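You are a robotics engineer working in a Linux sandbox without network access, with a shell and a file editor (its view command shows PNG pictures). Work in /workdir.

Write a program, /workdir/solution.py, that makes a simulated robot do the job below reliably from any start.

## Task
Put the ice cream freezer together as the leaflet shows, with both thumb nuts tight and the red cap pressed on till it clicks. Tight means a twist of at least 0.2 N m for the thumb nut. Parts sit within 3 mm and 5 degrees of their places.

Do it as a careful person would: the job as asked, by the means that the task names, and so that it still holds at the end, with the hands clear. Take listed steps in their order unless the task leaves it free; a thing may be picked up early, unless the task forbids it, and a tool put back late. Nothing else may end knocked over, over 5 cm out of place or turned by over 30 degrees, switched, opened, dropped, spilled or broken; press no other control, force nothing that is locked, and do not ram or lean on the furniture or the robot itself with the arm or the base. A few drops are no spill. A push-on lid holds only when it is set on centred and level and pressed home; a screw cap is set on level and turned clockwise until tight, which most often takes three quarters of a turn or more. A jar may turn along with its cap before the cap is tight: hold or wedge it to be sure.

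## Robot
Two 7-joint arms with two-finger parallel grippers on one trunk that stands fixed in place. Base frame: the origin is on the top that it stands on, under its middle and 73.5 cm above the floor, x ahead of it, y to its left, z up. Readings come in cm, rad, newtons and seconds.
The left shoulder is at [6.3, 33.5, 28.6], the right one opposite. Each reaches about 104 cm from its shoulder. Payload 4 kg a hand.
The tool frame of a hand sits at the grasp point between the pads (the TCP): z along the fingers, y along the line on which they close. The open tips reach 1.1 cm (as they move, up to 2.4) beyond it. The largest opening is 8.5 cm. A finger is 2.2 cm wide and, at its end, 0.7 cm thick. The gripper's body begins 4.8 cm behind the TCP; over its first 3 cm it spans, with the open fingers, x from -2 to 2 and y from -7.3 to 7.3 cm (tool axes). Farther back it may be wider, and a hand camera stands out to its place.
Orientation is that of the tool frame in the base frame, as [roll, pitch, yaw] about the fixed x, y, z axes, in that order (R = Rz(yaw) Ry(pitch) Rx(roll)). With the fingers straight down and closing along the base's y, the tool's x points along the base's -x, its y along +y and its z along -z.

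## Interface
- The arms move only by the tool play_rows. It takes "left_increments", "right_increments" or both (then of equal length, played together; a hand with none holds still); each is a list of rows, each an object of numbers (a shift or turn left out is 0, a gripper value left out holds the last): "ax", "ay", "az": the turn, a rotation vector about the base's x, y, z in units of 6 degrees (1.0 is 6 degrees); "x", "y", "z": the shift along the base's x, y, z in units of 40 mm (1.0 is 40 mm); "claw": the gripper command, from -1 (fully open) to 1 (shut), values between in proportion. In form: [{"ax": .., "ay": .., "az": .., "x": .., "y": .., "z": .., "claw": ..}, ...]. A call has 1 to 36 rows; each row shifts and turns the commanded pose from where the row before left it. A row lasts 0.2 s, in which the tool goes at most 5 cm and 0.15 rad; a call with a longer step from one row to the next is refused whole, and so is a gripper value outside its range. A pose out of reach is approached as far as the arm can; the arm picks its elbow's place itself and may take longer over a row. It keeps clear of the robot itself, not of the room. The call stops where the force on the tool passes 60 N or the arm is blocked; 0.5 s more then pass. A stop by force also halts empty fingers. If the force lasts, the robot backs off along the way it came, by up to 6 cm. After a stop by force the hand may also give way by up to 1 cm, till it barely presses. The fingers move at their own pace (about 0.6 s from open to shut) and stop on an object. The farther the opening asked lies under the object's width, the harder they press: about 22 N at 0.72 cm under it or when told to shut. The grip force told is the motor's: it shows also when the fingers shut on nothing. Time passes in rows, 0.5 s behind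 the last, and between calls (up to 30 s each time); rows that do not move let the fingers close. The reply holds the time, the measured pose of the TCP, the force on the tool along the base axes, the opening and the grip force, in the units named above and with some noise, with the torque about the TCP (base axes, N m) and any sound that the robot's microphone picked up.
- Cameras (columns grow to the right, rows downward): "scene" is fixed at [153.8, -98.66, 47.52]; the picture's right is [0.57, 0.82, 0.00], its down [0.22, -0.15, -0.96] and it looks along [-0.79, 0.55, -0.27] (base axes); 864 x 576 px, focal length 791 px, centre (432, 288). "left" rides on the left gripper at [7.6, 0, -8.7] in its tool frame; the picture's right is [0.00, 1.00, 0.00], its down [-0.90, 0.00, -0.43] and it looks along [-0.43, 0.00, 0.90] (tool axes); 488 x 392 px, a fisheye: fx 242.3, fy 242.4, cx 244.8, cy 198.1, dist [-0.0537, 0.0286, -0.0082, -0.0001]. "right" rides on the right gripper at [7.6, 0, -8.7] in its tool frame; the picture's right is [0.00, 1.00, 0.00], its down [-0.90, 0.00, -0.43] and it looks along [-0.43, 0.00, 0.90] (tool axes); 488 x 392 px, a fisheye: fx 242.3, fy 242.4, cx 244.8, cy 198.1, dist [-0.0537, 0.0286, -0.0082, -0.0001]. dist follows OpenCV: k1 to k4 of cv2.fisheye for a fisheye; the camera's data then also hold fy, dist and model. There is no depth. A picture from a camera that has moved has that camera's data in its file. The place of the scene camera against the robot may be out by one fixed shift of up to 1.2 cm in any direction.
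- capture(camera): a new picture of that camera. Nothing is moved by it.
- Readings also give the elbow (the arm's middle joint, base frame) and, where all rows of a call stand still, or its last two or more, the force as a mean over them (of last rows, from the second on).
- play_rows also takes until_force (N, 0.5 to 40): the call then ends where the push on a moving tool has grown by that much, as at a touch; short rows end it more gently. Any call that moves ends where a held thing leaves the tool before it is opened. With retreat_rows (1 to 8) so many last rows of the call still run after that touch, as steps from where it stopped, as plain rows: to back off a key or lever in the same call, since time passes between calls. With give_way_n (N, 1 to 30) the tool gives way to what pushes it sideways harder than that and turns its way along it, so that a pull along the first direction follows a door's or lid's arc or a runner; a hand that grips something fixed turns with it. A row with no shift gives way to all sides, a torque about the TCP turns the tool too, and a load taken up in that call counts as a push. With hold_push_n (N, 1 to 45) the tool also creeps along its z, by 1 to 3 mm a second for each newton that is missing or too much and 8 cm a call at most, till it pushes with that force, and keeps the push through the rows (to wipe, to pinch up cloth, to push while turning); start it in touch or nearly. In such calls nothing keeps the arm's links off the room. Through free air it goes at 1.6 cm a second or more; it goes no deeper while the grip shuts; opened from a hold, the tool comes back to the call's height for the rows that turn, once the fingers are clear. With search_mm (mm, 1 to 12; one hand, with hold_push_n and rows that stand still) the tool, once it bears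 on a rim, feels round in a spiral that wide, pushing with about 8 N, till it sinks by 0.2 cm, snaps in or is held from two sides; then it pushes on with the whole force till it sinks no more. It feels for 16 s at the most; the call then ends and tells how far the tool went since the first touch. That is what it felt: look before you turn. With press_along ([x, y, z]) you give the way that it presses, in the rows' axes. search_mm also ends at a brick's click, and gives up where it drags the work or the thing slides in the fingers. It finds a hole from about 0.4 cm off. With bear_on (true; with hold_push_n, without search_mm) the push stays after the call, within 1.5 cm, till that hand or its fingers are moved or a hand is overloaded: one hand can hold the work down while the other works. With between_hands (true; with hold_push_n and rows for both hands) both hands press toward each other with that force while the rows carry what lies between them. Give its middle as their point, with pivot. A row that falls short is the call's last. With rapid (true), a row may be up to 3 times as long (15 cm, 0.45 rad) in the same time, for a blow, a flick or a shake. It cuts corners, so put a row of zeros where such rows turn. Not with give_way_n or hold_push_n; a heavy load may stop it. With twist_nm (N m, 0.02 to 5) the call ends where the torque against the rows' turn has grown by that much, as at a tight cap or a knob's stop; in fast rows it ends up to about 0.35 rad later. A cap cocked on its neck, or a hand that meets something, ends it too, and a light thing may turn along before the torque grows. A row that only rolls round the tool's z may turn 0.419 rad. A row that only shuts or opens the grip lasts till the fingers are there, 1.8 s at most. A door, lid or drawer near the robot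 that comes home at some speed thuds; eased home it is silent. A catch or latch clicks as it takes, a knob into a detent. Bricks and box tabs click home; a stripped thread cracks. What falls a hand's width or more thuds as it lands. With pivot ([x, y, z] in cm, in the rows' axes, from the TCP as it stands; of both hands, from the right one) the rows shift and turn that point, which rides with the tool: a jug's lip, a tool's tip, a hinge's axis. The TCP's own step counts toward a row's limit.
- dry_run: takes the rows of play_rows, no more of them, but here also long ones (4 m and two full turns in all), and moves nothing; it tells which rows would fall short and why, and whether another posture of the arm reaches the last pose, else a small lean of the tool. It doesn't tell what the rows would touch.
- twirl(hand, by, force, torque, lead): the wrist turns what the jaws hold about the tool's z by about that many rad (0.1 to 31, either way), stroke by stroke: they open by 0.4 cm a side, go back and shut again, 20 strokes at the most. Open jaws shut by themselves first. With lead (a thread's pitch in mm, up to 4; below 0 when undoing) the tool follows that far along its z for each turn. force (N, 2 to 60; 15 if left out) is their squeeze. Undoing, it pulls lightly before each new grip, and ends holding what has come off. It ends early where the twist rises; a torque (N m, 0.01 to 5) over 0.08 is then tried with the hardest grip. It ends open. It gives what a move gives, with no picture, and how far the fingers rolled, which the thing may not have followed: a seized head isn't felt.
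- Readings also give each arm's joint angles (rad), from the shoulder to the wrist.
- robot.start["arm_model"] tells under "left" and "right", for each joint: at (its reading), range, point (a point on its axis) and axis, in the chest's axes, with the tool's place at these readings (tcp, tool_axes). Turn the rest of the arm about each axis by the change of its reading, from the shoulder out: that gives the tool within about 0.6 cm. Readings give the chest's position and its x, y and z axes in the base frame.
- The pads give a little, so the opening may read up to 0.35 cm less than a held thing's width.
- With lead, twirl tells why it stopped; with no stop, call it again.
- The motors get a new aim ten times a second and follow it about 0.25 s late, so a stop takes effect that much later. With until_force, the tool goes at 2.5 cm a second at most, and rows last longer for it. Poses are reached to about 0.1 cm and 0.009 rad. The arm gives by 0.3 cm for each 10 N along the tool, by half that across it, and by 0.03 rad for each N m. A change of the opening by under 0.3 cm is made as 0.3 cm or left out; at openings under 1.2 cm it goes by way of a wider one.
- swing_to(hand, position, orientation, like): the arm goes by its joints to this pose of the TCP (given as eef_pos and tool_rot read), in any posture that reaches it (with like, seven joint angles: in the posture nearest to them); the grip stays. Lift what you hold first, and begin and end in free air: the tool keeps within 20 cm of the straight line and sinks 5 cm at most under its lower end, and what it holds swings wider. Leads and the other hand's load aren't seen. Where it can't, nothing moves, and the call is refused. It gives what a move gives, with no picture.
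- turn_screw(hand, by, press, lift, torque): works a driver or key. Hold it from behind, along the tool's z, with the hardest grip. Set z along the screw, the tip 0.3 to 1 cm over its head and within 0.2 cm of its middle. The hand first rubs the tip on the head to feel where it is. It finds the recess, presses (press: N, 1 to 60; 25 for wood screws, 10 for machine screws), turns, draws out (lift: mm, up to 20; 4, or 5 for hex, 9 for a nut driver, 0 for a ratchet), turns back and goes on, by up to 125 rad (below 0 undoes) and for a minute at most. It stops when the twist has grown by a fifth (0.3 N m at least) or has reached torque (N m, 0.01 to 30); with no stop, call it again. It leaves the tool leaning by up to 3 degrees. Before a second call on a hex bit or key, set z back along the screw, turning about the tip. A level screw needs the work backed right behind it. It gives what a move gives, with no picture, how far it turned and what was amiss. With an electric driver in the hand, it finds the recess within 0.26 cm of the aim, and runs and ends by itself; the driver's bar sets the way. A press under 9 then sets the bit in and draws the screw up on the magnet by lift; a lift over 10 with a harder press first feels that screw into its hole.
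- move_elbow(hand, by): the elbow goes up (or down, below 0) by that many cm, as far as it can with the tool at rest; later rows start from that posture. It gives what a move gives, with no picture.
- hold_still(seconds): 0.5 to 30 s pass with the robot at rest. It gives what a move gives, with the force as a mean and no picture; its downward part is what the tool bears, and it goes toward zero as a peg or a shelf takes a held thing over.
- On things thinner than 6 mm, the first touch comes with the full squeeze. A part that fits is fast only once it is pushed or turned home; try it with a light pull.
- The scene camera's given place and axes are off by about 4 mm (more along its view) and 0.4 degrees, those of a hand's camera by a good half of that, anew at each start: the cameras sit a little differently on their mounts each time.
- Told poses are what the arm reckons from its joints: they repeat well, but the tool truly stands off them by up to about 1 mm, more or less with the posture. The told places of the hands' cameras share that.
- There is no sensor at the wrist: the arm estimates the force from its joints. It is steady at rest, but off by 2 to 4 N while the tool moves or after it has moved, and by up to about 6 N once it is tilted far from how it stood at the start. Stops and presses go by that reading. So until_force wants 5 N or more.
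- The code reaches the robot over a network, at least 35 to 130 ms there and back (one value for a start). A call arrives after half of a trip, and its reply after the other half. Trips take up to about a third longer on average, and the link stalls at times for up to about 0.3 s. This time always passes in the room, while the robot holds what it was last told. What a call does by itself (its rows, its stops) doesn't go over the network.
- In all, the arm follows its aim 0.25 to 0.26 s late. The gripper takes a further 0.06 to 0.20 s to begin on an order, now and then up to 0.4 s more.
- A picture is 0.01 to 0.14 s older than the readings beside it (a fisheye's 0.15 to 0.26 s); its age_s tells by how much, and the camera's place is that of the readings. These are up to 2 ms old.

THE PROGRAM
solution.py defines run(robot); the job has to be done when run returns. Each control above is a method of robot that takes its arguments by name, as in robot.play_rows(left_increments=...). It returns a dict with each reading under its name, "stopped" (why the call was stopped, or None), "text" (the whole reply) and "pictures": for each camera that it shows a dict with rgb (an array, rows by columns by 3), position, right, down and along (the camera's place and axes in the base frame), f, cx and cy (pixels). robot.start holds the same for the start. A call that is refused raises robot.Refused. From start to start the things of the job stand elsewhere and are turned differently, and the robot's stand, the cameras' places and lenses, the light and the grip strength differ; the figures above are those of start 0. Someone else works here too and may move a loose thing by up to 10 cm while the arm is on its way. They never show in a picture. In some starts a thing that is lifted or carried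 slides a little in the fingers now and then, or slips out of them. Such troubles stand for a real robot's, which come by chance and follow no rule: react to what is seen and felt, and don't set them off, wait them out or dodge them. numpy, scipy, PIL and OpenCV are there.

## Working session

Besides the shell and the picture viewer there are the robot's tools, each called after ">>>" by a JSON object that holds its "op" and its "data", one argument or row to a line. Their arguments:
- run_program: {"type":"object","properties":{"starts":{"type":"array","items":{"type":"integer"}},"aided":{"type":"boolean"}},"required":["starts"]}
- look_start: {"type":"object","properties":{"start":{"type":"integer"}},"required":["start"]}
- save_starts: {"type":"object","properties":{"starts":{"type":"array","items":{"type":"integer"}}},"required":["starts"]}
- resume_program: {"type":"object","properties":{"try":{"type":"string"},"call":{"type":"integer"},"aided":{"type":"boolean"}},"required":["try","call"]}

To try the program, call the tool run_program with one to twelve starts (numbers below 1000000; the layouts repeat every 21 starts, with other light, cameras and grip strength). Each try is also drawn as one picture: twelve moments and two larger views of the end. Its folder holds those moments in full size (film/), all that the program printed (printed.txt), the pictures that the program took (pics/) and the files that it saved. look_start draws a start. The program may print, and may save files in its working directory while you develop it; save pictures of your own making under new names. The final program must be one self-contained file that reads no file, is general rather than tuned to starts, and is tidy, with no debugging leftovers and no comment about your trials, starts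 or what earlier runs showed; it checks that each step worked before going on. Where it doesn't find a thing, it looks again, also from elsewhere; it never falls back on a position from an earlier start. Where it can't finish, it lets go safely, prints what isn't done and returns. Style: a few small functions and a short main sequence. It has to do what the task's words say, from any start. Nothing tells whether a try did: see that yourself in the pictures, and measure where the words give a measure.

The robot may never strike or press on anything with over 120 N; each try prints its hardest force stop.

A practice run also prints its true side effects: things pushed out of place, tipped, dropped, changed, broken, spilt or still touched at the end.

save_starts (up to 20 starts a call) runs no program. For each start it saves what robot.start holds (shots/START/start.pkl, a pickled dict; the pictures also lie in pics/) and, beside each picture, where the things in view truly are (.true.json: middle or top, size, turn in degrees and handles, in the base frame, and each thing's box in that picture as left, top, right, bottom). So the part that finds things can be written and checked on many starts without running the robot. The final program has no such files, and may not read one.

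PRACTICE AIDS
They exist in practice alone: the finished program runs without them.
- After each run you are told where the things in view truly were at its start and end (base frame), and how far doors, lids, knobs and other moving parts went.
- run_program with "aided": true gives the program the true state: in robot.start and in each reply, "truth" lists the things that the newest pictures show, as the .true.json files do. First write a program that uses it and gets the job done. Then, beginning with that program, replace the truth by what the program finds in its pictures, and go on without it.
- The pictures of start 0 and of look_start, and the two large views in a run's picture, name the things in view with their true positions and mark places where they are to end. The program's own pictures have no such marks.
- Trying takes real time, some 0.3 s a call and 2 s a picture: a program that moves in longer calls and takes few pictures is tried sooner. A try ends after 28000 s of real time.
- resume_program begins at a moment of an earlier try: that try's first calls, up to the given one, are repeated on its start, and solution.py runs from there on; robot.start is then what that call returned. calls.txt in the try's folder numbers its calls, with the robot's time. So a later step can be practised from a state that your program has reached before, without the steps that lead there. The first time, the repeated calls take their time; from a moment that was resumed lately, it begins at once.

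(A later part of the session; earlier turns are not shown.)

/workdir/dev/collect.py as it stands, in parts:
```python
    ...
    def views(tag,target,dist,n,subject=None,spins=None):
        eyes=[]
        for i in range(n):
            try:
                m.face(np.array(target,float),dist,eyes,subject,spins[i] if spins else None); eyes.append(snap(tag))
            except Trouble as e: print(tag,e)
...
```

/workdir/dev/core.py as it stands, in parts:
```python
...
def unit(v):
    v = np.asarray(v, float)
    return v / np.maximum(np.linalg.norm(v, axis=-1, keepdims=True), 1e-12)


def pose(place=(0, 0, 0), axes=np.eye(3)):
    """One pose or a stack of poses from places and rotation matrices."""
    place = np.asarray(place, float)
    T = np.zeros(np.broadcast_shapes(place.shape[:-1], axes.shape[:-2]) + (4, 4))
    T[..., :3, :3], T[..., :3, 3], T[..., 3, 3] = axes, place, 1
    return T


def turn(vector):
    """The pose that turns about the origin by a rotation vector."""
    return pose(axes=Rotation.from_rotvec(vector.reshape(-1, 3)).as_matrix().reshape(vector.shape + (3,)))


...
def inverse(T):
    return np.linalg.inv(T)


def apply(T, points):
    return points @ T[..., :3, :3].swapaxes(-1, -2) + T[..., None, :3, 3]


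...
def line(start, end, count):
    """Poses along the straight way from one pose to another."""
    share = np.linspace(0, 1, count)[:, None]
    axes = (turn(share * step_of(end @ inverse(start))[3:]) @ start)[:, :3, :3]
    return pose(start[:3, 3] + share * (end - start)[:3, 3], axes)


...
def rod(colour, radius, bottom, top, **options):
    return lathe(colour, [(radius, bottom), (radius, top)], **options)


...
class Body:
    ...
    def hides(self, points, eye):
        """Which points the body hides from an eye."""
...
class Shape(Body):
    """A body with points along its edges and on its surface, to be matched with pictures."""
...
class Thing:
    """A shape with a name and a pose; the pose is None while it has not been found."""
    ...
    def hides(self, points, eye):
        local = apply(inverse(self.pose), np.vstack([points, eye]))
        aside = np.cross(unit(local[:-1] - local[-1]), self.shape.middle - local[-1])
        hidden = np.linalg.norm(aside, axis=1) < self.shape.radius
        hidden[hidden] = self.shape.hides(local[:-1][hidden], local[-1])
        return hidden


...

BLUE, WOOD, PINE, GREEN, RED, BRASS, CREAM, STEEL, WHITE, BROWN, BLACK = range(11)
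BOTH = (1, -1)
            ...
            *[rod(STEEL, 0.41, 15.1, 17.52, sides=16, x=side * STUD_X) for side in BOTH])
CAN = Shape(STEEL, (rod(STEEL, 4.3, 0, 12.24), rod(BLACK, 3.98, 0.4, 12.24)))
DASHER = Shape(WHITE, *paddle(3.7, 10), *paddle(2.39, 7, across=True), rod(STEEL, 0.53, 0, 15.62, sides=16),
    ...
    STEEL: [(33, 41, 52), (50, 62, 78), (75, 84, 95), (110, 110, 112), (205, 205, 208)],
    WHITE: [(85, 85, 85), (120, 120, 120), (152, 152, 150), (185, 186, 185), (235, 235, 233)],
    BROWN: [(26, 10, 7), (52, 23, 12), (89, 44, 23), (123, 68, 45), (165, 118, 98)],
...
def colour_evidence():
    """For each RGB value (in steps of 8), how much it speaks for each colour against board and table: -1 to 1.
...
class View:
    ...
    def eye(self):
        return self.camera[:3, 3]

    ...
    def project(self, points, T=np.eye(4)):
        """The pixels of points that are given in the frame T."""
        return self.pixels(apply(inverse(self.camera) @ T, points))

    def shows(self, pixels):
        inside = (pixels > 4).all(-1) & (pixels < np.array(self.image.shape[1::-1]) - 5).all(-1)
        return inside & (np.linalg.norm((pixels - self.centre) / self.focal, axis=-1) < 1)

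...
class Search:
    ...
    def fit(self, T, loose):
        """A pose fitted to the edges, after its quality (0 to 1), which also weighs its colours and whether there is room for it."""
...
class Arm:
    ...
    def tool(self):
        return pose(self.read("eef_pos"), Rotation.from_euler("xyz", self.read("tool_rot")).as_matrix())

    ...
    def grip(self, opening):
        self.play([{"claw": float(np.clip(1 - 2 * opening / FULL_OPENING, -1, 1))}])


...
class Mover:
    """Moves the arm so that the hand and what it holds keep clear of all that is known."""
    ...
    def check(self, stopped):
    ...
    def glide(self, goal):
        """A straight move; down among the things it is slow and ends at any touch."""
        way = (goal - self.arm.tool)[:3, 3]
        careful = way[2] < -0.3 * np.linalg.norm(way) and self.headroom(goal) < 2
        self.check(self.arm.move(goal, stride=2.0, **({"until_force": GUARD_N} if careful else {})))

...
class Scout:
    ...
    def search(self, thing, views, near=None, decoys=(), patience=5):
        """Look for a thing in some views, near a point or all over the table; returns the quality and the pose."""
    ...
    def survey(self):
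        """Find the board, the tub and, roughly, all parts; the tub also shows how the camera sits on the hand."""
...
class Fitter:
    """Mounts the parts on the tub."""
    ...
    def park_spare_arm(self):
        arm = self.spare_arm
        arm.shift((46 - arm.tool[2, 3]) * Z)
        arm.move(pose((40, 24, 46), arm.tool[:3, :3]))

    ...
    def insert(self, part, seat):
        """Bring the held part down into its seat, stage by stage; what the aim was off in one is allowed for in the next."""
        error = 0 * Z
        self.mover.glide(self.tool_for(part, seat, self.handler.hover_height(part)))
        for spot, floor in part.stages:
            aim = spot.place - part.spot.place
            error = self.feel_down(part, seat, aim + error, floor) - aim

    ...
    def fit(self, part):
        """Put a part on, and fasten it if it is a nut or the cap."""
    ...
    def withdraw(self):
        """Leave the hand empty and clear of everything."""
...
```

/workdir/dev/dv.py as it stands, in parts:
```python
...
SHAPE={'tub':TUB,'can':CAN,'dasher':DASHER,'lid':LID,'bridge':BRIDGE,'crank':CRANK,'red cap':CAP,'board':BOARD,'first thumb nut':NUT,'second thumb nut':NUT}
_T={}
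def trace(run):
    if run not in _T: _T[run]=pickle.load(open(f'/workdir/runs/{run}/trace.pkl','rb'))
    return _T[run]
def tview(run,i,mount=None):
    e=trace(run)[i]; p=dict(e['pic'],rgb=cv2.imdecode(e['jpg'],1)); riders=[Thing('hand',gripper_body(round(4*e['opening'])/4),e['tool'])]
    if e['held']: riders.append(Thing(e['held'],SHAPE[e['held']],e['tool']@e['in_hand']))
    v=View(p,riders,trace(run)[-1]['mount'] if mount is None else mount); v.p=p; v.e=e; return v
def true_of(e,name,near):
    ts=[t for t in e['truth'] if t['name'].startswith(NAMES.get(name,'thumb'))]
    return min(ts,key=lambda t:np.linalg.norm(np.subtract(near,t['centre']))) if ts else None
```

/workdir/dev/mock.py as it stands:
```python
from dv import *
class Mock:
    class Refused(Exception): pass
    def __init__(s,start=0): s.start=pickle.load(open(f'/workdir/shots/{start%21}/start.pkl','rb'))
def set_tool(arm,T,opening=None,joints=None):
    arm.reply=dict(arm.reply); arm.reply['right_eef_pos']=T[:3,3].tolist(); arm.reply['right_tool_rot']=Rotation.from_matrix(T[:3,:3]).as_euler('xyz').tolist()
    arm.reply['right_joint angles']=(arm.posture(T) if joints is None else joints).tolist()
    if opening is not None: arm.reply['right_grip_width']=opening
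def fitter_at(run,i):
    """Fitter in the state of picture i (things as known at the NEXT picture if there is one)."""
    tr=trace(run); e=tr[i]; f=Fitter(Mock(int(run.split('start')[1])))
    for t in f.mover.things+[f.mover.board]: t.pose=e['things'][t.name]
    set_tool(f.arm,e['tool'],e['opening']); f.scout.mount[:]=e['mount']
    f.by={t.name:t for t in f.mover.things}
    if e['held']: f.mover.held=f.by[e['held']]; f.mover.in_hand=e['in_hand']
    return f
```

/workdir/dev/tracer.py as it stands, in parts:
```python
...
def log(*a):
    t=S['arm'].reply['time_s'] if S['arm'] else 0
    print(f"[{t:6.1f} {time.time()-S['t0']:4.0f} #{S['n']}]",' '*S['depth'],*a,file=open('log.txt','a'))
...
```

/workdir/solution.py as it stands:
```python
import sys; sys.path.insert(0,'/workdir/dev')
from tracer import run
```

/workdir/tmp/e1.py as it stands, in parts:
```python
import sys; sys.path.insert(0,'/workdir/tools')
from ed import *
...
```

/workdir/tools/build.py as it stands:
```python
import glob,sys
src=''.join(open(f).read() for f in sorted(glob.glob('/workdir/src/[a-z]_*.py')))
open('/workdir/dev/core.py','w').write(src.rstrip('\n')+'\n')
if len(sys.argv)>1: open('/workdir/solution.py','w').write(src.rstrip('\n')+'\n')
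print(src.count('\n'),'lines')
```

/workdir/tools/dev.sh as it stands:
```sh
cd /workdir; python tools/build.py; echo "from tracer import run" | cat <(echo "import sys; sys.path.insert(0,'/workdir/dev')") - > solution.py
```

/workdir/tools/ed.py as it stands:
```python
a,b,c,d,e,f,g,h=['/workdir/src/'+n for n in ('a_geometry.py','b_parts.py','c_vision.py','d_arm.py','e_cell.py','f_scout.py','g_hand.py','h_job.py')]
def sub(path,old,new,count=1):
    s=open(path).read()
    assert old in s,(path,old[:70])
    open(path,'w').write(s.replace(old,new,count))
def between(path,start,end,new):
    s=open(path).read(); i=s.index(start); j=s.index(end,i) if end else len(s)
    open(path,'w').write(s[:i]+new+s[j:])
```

View /workdir/tmp/a.png

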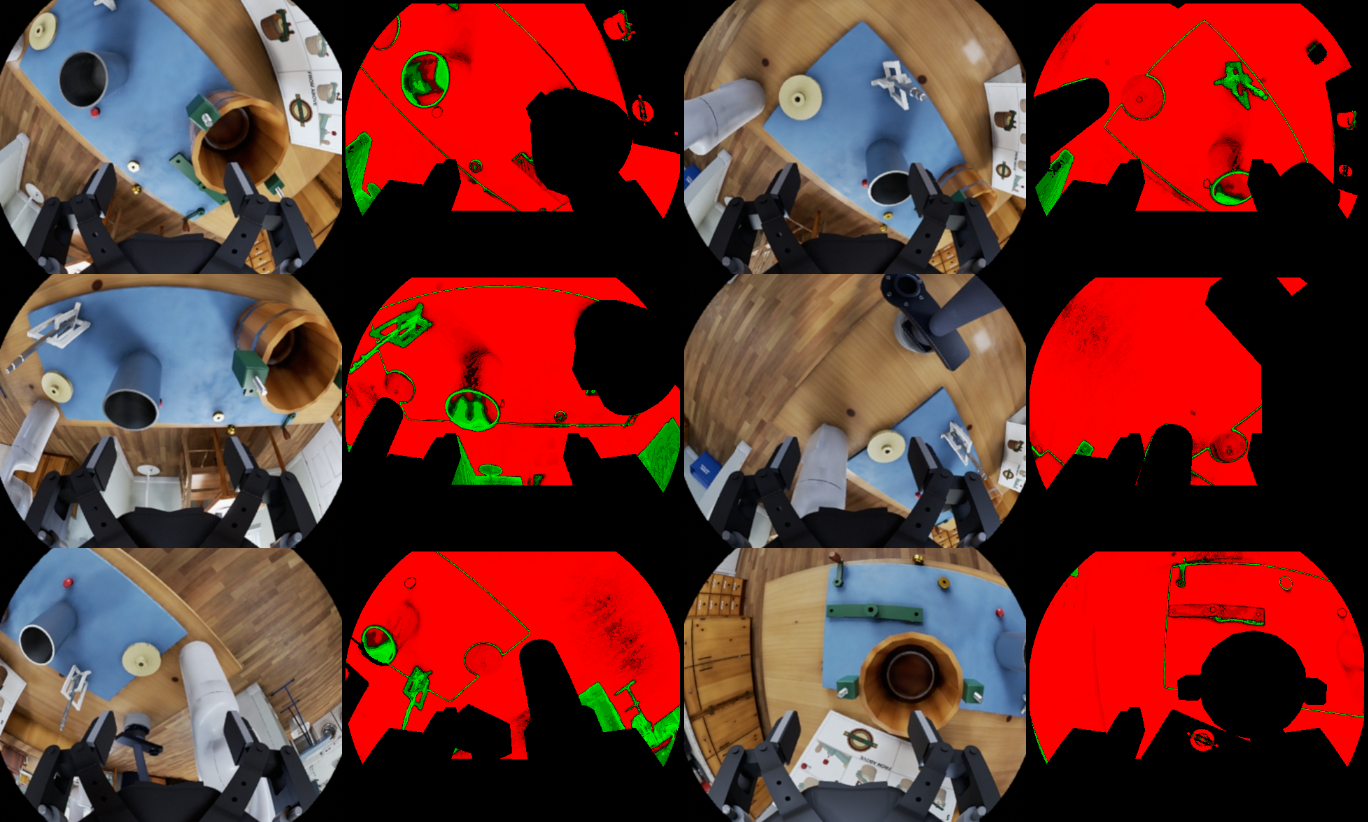

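```bash
cd /workdir/dev && cat > /tmp/t3.py <<'EOF'
import sys; sys.path.insert(0,'/workdir/dev')
from mock import *
import dv
from scipy.cluster.vq import kmeans2
W,B=[],[]; data={}
for d in sorted(glob.glob('/workdir/runs/03[12]_start*')):
    run=d.split('/')[-1]; tr=trace(run); t=[t for e in tr[:12] for t in e['truth'] if t['name'].startswith('cream can')][0]
    T=pose(t['centre'])@turn(np.radians(t['yaw'])*Z)@turn(np.radians(t['tilt'])*X)@pose(-CAN.middle); w,b=[],[]
    others=[Thing(k,SHAPE[k],P) for k,P in tr[12]['things'].items() if k not in('can','board') and P is not None]
    for i in range(12):
        v=tview(run,i); P=apply(T,CAN.skin); px=v.project(P); eye=apply(inverse(T),v.eye[None])[0]
        ok=v.shows(px)&((CAN.normal*unit(eye-CAN.skin)).sum(1)>0.15)&~CAN.hides(CAN.skin+0.02*CAN.normal,eye)
        for o in others+v.riders: ok&=~o.hides(P,v.eye)
        c=v.image[px[ok,1].round().astype(int),px[ok,0].round().astype(int)]; w.append(c[CAN.colour[ok]==STEEL]); b.append(c[CAN.colour[ok]==BLACK])
    w,b=np.concatenate(w),np.concatenate(b); ev=lambda c,k: colour_evidence()[c.astype(int)//8@[1024,32,1],k].mean()
    print(run[4:],t['tilt'],np.median(w,0).round(),f'{ev(w,STEEL):.2f}',np.median(b,0).round(),f'{ev(b,BLACK):.2f}',end=' | ' if len(W)%2==0 else '\n'); W.append(w); B.append(b); dv._T.clear()
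pickle.dump((W,B),open('/tmp/can_cols.pkl','wb'))
c,l=kmeans2(np.concatenate(W).astype(float),12,seed=1,minit='++'); 
for k in np.argsort(c.sum(1)): print(c[k].round(),(l==k).mean().round(2),end='; ')
EOF
python /tmp/t3.py
```

```text
start1 0 [56. 69. 83.] -0.03 [25. 24. 23.] 0.94 | start13 0 [52. 71. 95.] -0.14 [13. 14. 15.] 0.95
start14 0 [ 66.  85. 110.] -0.24 [20. 21. 23.] 0.88 | start15 0 [ 63.  80. 100.] -0.07 [17. 18. 18.] 0.90
start17 0 [48. 64. 88.] -0.06 [12. 12. 14.] 0.95 | start18 0 [ 62.  85. 107.] -0.21 [19. 22. 22.] 0.89
start2 0 [60. 72. 91.] 0.17 [22. 22. 22.] 0.92 | start3 0 [ 68.  88. 101.] -0.14 [27. 29. 27.] 0.81
start4 0 [65. 77. 91.] 0.13 [18. 19. 18.] 0.91 | start5 0 [49. 68. 89.] -0.09 [17. 18. 18.] 0.94
start6 0 [57. 75. 99.] -0.17 [20. 21. 22.] 0.89 | start9 0 [53. 72. 90.] 0.15 [10. 11. 11.] 0.95
start21 0 [ 79. 104. 124.] -0.38 [18. 19. 18.] 0.90 | start22 0 [ 69.  91. 109.] -0.36 [32. 34. 35.] 0.89
start24 0 [63. 73. 84.] 0.20 [19. 19. 18.] 0.91 | start25 0 [ 79.  99. 124.] -0.21 [21. 24. 24.] 0.85
start26 0 [ 65.  93. 129.] -0.78 [22. 24. 26.] 0.87 | start29 0 [ 81. 106. 129.] -0.47 [26. 30. 30.] 0.80
start31 0 [47. 62. 78.] 0.25 [14. 14. 13.] 0.92 | start33 0 [ 56.  79. 104.] -0.32 [16. 19. 19.] 0.85
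start37 0 [ 59.  81. 105.] -0.27 [14. 16. 17.] 0.91 | start38 0 [53. 71. 95.] -0.14 [13. 14. 15.] 0.93
start40 0 [50. 65. 83.] 0.21 [12. 13. 13.] 0.97 | start41 0 [55. 73. 90.] 0.02 [13. 14. 14.] 0.96
[26. 39. 54.] 0.03; [42. 50. 62.] 0.06; [40. 58. 80.] 0.12; [53. 67. 87.] 0.16; [55. 75. 99.] 0.18; [92. 79. 69.] 0.05; [ 63.  85. 112.] 0.14; [ 97.  97. 100.] 0.07; [ 71.  98. 130.] 0.09; [ 92. 116. 142.] 0.05; [137. 135. 133.] 0.04; [187. 189. 190.] 0.02; 
```

```bash
cd /workdir && cat > /tmp/e3.py <<'EOF'
import sys; sys.path.insert(0,'/workdir/tools')
from ed import *
sub(b,'BLUE, WOOD, PINE, GREEN, RED, BRASS, CREAM, STEEL, WHITE, BROWN, BLACK = range(11)','BLUE, WOOD, PINE, GREEN, RED, BRASS, CREAM, STEEL, TIN, WHITE, BROWN, BLACK = range(12)')
sub(b,'CAN = Shape(STEEL, (rod(STEEL, 4.3','CAN = Shape(TIN, (rod(TIN, 4.3')
sub(c,'''    WHITE: [(85''','''    TIN: [(3, 3, 3), (20, 21, 22), (26, 39, 54), (48, 66, 90), (71, 98, 130), (100, 118, 138), (187, 189, 190), (97, 97, 100),
          (92, 79, 69), (42, 50, 62)],
    WHITE: [(85''')
EOF
python /tmp/e3.py && bash tools/dev.sh && cd dev && cat > /tmp/t4.py <<'EOF'
import sys; sys.path.insert(0,'/workdir/dev')
from mock import *
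import dv
for d in sorted(glob.glob('/workdir/runs/'+sys.argv[1])):
    run=d.split('/')[-1]; tr=trace(run); f=fitter_at(run,12); views=[tview(run,i) for i in range(12)]; truth=[t for e in tr[:12] for t in e['truth']]
    for p in f.parts: p.pose=None
    p=f.parts[0]; out=[]
    for V in (views,views[:8]):
        q,T=f.scout.search(p,V); c=apply(T,CAN.middle[None])[0]; err=np.linalg.norm(c-true_of({'truth':truth},'can',c)['centre']); out.append(f"{q:.2f}"+(f" ERR {err:.1f}" if err>0.5 else ''))
    print(run[4:],*out,end=' | ',flush=True); dv._T.clear()
EOF
export OMP_NUM_THREADS=1; (python /tmp/t4.py '031_*' > /tmp/r1.txt &) ; python /tmp/t4.py '032_*' > /tmp/r2.txt; sleep 10; cat /tmp/r1.txt /tmp/r2.txt; grep -l "can \[.*true tilt \(8\|9\)" ../runs/*/log.txt
```

```text
1425 lines
start1 0.68 0.71 | start13 0.72 0.72 | start14 0.66 0.70 | start15 0.52 0.57 | start17 0.69 0.72 | start18 0.69 0.73 | start2 0.58 0.59 | start3 0.58 0.58 | start4 0.76 0.70 | start5 0.68 0.70 | start6 0.58 0.63 | start9 0.65 0.65 | start21 0.70 0.76 | start22 0.61 0.61 | start24 0.68 0.70 | start25 0.81 0.79 | start26 0.51 0.54 | start29 0.65 0.72 | start31 0.70 0.72 | start33 0.56 0.56 | start37 0.65 0.66 | start38 0.56 0.59 | start40 0.59 0.61 | start41 0.60 0.67 | 
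```

```bash
cd /workdir && python tools/build.py x
```

```text
1425 lines
```

>>> {"op": "run_program", "data": {
  "starts": [47,61]
}}

```text
start 47: the program ran to its end; ended at 1889 s after 727 calls; force stops 0; side effects: none; picture: runs/033_start47/film.png
truly, at the start (base frame, cm): pine freezer tub middle [64.0, -11.6, 10.0], turned 4.0 degrees; cream can middle [38.9, -20.6, 7.3], turned 153.0 degrees; dasher middle [26.8, -8.1, 10.3], turned 150.0 degrees; can lid middle [16.4, -23.5, 2.4], turned 180.0 degrees; top bridge middle [73.3, -25.4, 2.3], turned -2.0 degrees; freezer crank middle [81.7, -36.3, 4.1], turned -92.0 degrees; thumb nut middle [62.5, -39.5, 1.3], turned -111.0 degrees; thumb nut middle [56.9, -33.5, 2.0], turned 164.0 degrees; crank cap middle [41.9, -29.1, 2.1], turned -20.0 degrees; leaflet middle [66.5, 15.5, 13.3], turned -16.0 degrees; blue pastry board middle [49.6, -21.0, 0.6], turned -2.0 degrees; mill crank middle [43.0, 45.9, 39.7], turned to 0.0 degrees (shut 0.0, open 360.0)
truly, at the end (base frame, cm): pine freezer tub middle [64.6, -12.2, 10.0], turned 0.0 degrees; cream can middle [64.7, -12.2, 8.7], turned 80.0 degrees; dasher middle [64.7, -12.2, 12.1], turned 180.0 degrees; can lid middle [64.7, -12.2, 15.2], turned 121.0 degrees; top bridge middle [64.6, -12.1, 17.5], turned 0.0 degrees; freezer crank middle [67.9, -12.2, 21.3], turned 0.0 degrees; thumb nut middle [74.5, -12.2, 18.1], turned 35.0 degrees; thumb nut middle [54.7, -12.1, 18.1], turned 167.0 degrees; crank cap middle [64.7, -12.1, 21.2], turned 33.0 degrees; mill crank middle [43.0, 45.9, 39.7], turned to 0.0 degrees (shut 0.0, open 360.0); blue pastry board middle [49.6, -21.0, 0.6], turned -2.0 degrees; leaflet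 middle [66.5, 15.5, 13.3], turned -16.0 degrees; hand coffee mill middle [43.0, 52.0, 26.5], turned -90.0 degrees; grounds drawer middle [40.8, 52.0, 19.8], slid to -0.0 (shut 0.0, open 8.0)
truly, parts that move: mill crank turns from 0 (shut) to 360 (open) degrees: 0 at the start, 0 to 0 on the way, 0 at the end; grounds drawer slides from 0 (shut) to 80 (open) mm: -0 at the start, -0 to -0 on the way, -0 at the end
The freezer is put together.

start 61: the program ran to its end; ended at 1612 s after 614 calls; force stops 0; side effects: none; picture: runs/033_start61/film.png
truly, at the start (base frame, cm): pine freezer tub middle [45.1, -15.8, 10.0], turned -93.0 degrees; cream can middle [30.4, -19.9, 7.3], turned -1.0 degrees; dasher middle [-1.8, -17.1, 2.0], turned -115.0 degrees; can lid middle [20.5, -32.9, 2.4], turned 42.0 degrees; top bridge middle [78.9, -22.8, 2.3], turned 156.0 degrees; freezer crank middle [90.4, -33.8, 2.9], turned -66.0 degrees; thumb nut middle [55.8, -35.9, 2.0], turned 158.0 degrees; thumb nut middle [66.7, -36.2, 2.0], turned -25.0 degrees; crank cap middle [33.7, -10.6, 2.1], turned 129.0 degrees; blue pastry board middle [49.4, -20.9, 0.6], turned -1.0 degrees; leaflet middle [80.6, 10.7, 13.3], turned -4.0 degrees
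truly, at the end (base frame, cm): pine freezer tub middle [44.9, -15.9, 10.0], turned -94.0 degrees; cream can middle [45.0, -15.9, 8.7], turned -26.0 degrees; can lid middle [45.0, -16.0, 15.2], turned -65.0 degrees; top bridge middle [44.9, -16.0, 17.5], turned -94.0 degrees; freezer crank middle [45.3, -12.8, 21.3], turned 85.0 degrees; thumb nut middle [44.3, -25.7, 18.1], turned 158.0 degrees; thumb nut middle [45.6, -6.0, 18.1], turned -12.0 degrees; crank cap middle [45.0, -16.0, 21.2], turned 102.0 degrees; mill crank middle [43.0, 45.9, 39.7], turned to 0.0 degrees (shut 0.0, open 360.0); blue pastry board middle [49.4, -20.9, 0.6], turned -1.0 degrees; hand coffee mill middle [43.0, 52.0, 26.5], turned -90.0 degrees
truly, parts that move: mill crank turns from 0 (shut) to 360 (open) degrees: 0 at the start, 0 to 0 on the way, 0 at the end; grounds drawer slides from 0 (shut) to 80 (open) mm: -0 at the start, -0 to -0 on the way, -0 at the end
The freezer is put together.
```

View /workdir/runs/033_start61/film.png

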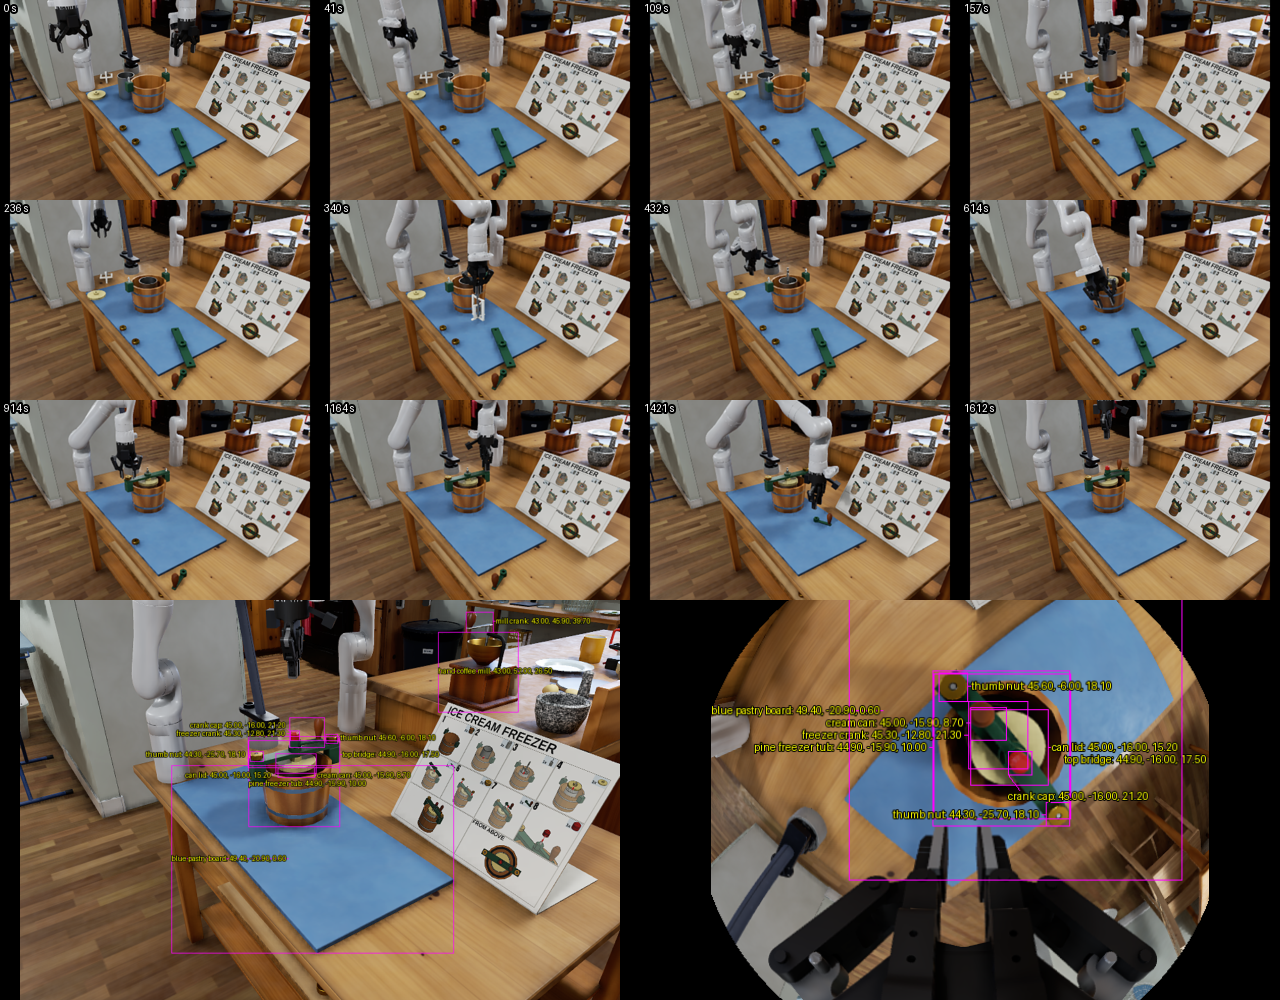

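```bash
cd /workdir; cat tools/dev.sh; cat tools/sum.py; ls start0/pics; ls runs/033_start61 runs/033_start61/pics | head -20
```

```text
cd /workdir; python tools/build.py; echo "from tracer import run" | cat <(echo "import sys; sys.path.insert(0,'/workdir/dev')") - > solution.py
import sys,re,glob
"""sum.py RUN [from_call [to_call]] : condensed log"""
for d in sorted(glob.glob(f'/workdir/runs/{sys.argv[1]}')):
    lo=int(sys.argv[2]) if len(sys.argv)>2 else 0; hi=int(sys.argv[3]) if len(sys.argv)>3 else 1e9
    print('==',d.split('/')[-1]); pecks=None
    for l in open(d+'/log.txt'):
        m=re.match(r'\[ *([\d.]+) +(\d+) #(\d+)\] +(.*)',l)
        if not m or not lo<=int(m[3])<=hi: continue
        t,n,x=float(m[1]),m[3],m[4]
        if pecks is not None and not x.startswith(('lower','gauge_load','~')): print('      pecks:',' '.join(pecks)); pecks=None
        if x.startswith('> insert'): pecks=[]; continue
        if pecks is not None:
            if x.startswith('lower'): pecks.append(re.search(r'part at \[(.*)\]',x)[1].split()[2][:4] if 'part at' in x else '-')
            if x.startswith('~'): pecks.append(x[:70])
            continue
        x=re.sub(r' +',' ',x).replace('[ ','[').replace(' ]',']').replace('np.int64','')
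        if x.startswith('> fit') or x.startswith(('!','~','> tighten','> set_down','> get_clear','Trace','choose_grasp','is_seated','end')): print(f'{t:.0f}s #{n}',x[:150])
        elif x.startswith('search') and 'locate' and float(x.split()[2])<0.5 and t>60: print(f'   #{n}',x[:170])
        elif x.startswith('track False'): print(f'   #{n}',x[:170])
000_left.json
000_left.png
000_right.json
000_right.png
000_scene.json
000_scene.png
runs/033_start61:
calls.txt
film
film.png
pics
printed.txt
solution.py

runs/033_start61/pics:
000_left.json
000_left.png
000_right.json
000_right.png
000_scene.json
000_scene.png
006_right.json
006_right.png
010_right.json
010_right.png
014_right.json
```

```bash
cd /workdir && cat > dev/stress.py <<'EOF'
"""Practice only: lets go of parts in mid-air to exercise the recovery."""
import tracer,core
from tracer import *
ODDS={'can':0.7,'dasher':0.45,'lid':0.35,'bridge':0.3,'first thumb nut':0.35,'second thumb nut':0.3,'crank':0.4,'red cap':0.4}
def run(robot):
    seed=int(robot.start['pictures']['right']['rgb'].sum())%100000+SALT; rng=np.random.default_rng(seed)
    todo={k:rng.uniform(0.3,1) for k,p in ODDS.items() if rng.random()<p}
    follow=Mover.follow
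    def follow2(self,legs):
        if self.held and legs and self.held.name in todo and legs[0].ndim==2 and (legs[0]-self.arm.tool)[2,3]>6:
            share=todo.pop(self.held.name); self.glide(line(self.arm.tool,legs[0],101)[int(100*share)])
            log('! DROP',self.held.name,apply(self.arm.tool@self.in_hand,self.held.shape.middle[None])[0])
            self.arm.grip(self.arm.opening+1.2); self.arm.grip(0); self.check('left the tool')
        return follow(self,legs)
    Mover.follow=follow2
    def main(r):
        f=Fitter(r); log('! plan',todo); f.park_spare_arm(); f.scout.survey()
        try:
            for p in f.parts:
                if todo: f.fit(p)
            print('recovered all')
        except (Failure,Trouble) as e: print('STOPPED',e)
        f.withdraw()
    tracer.run(robot,main)
SALT=0
EOF
printf "import sys; sys.path.insert(0,'/workdir/dev')\nfrom stress import run\n" > solution.py
```

```text
(no output)
```

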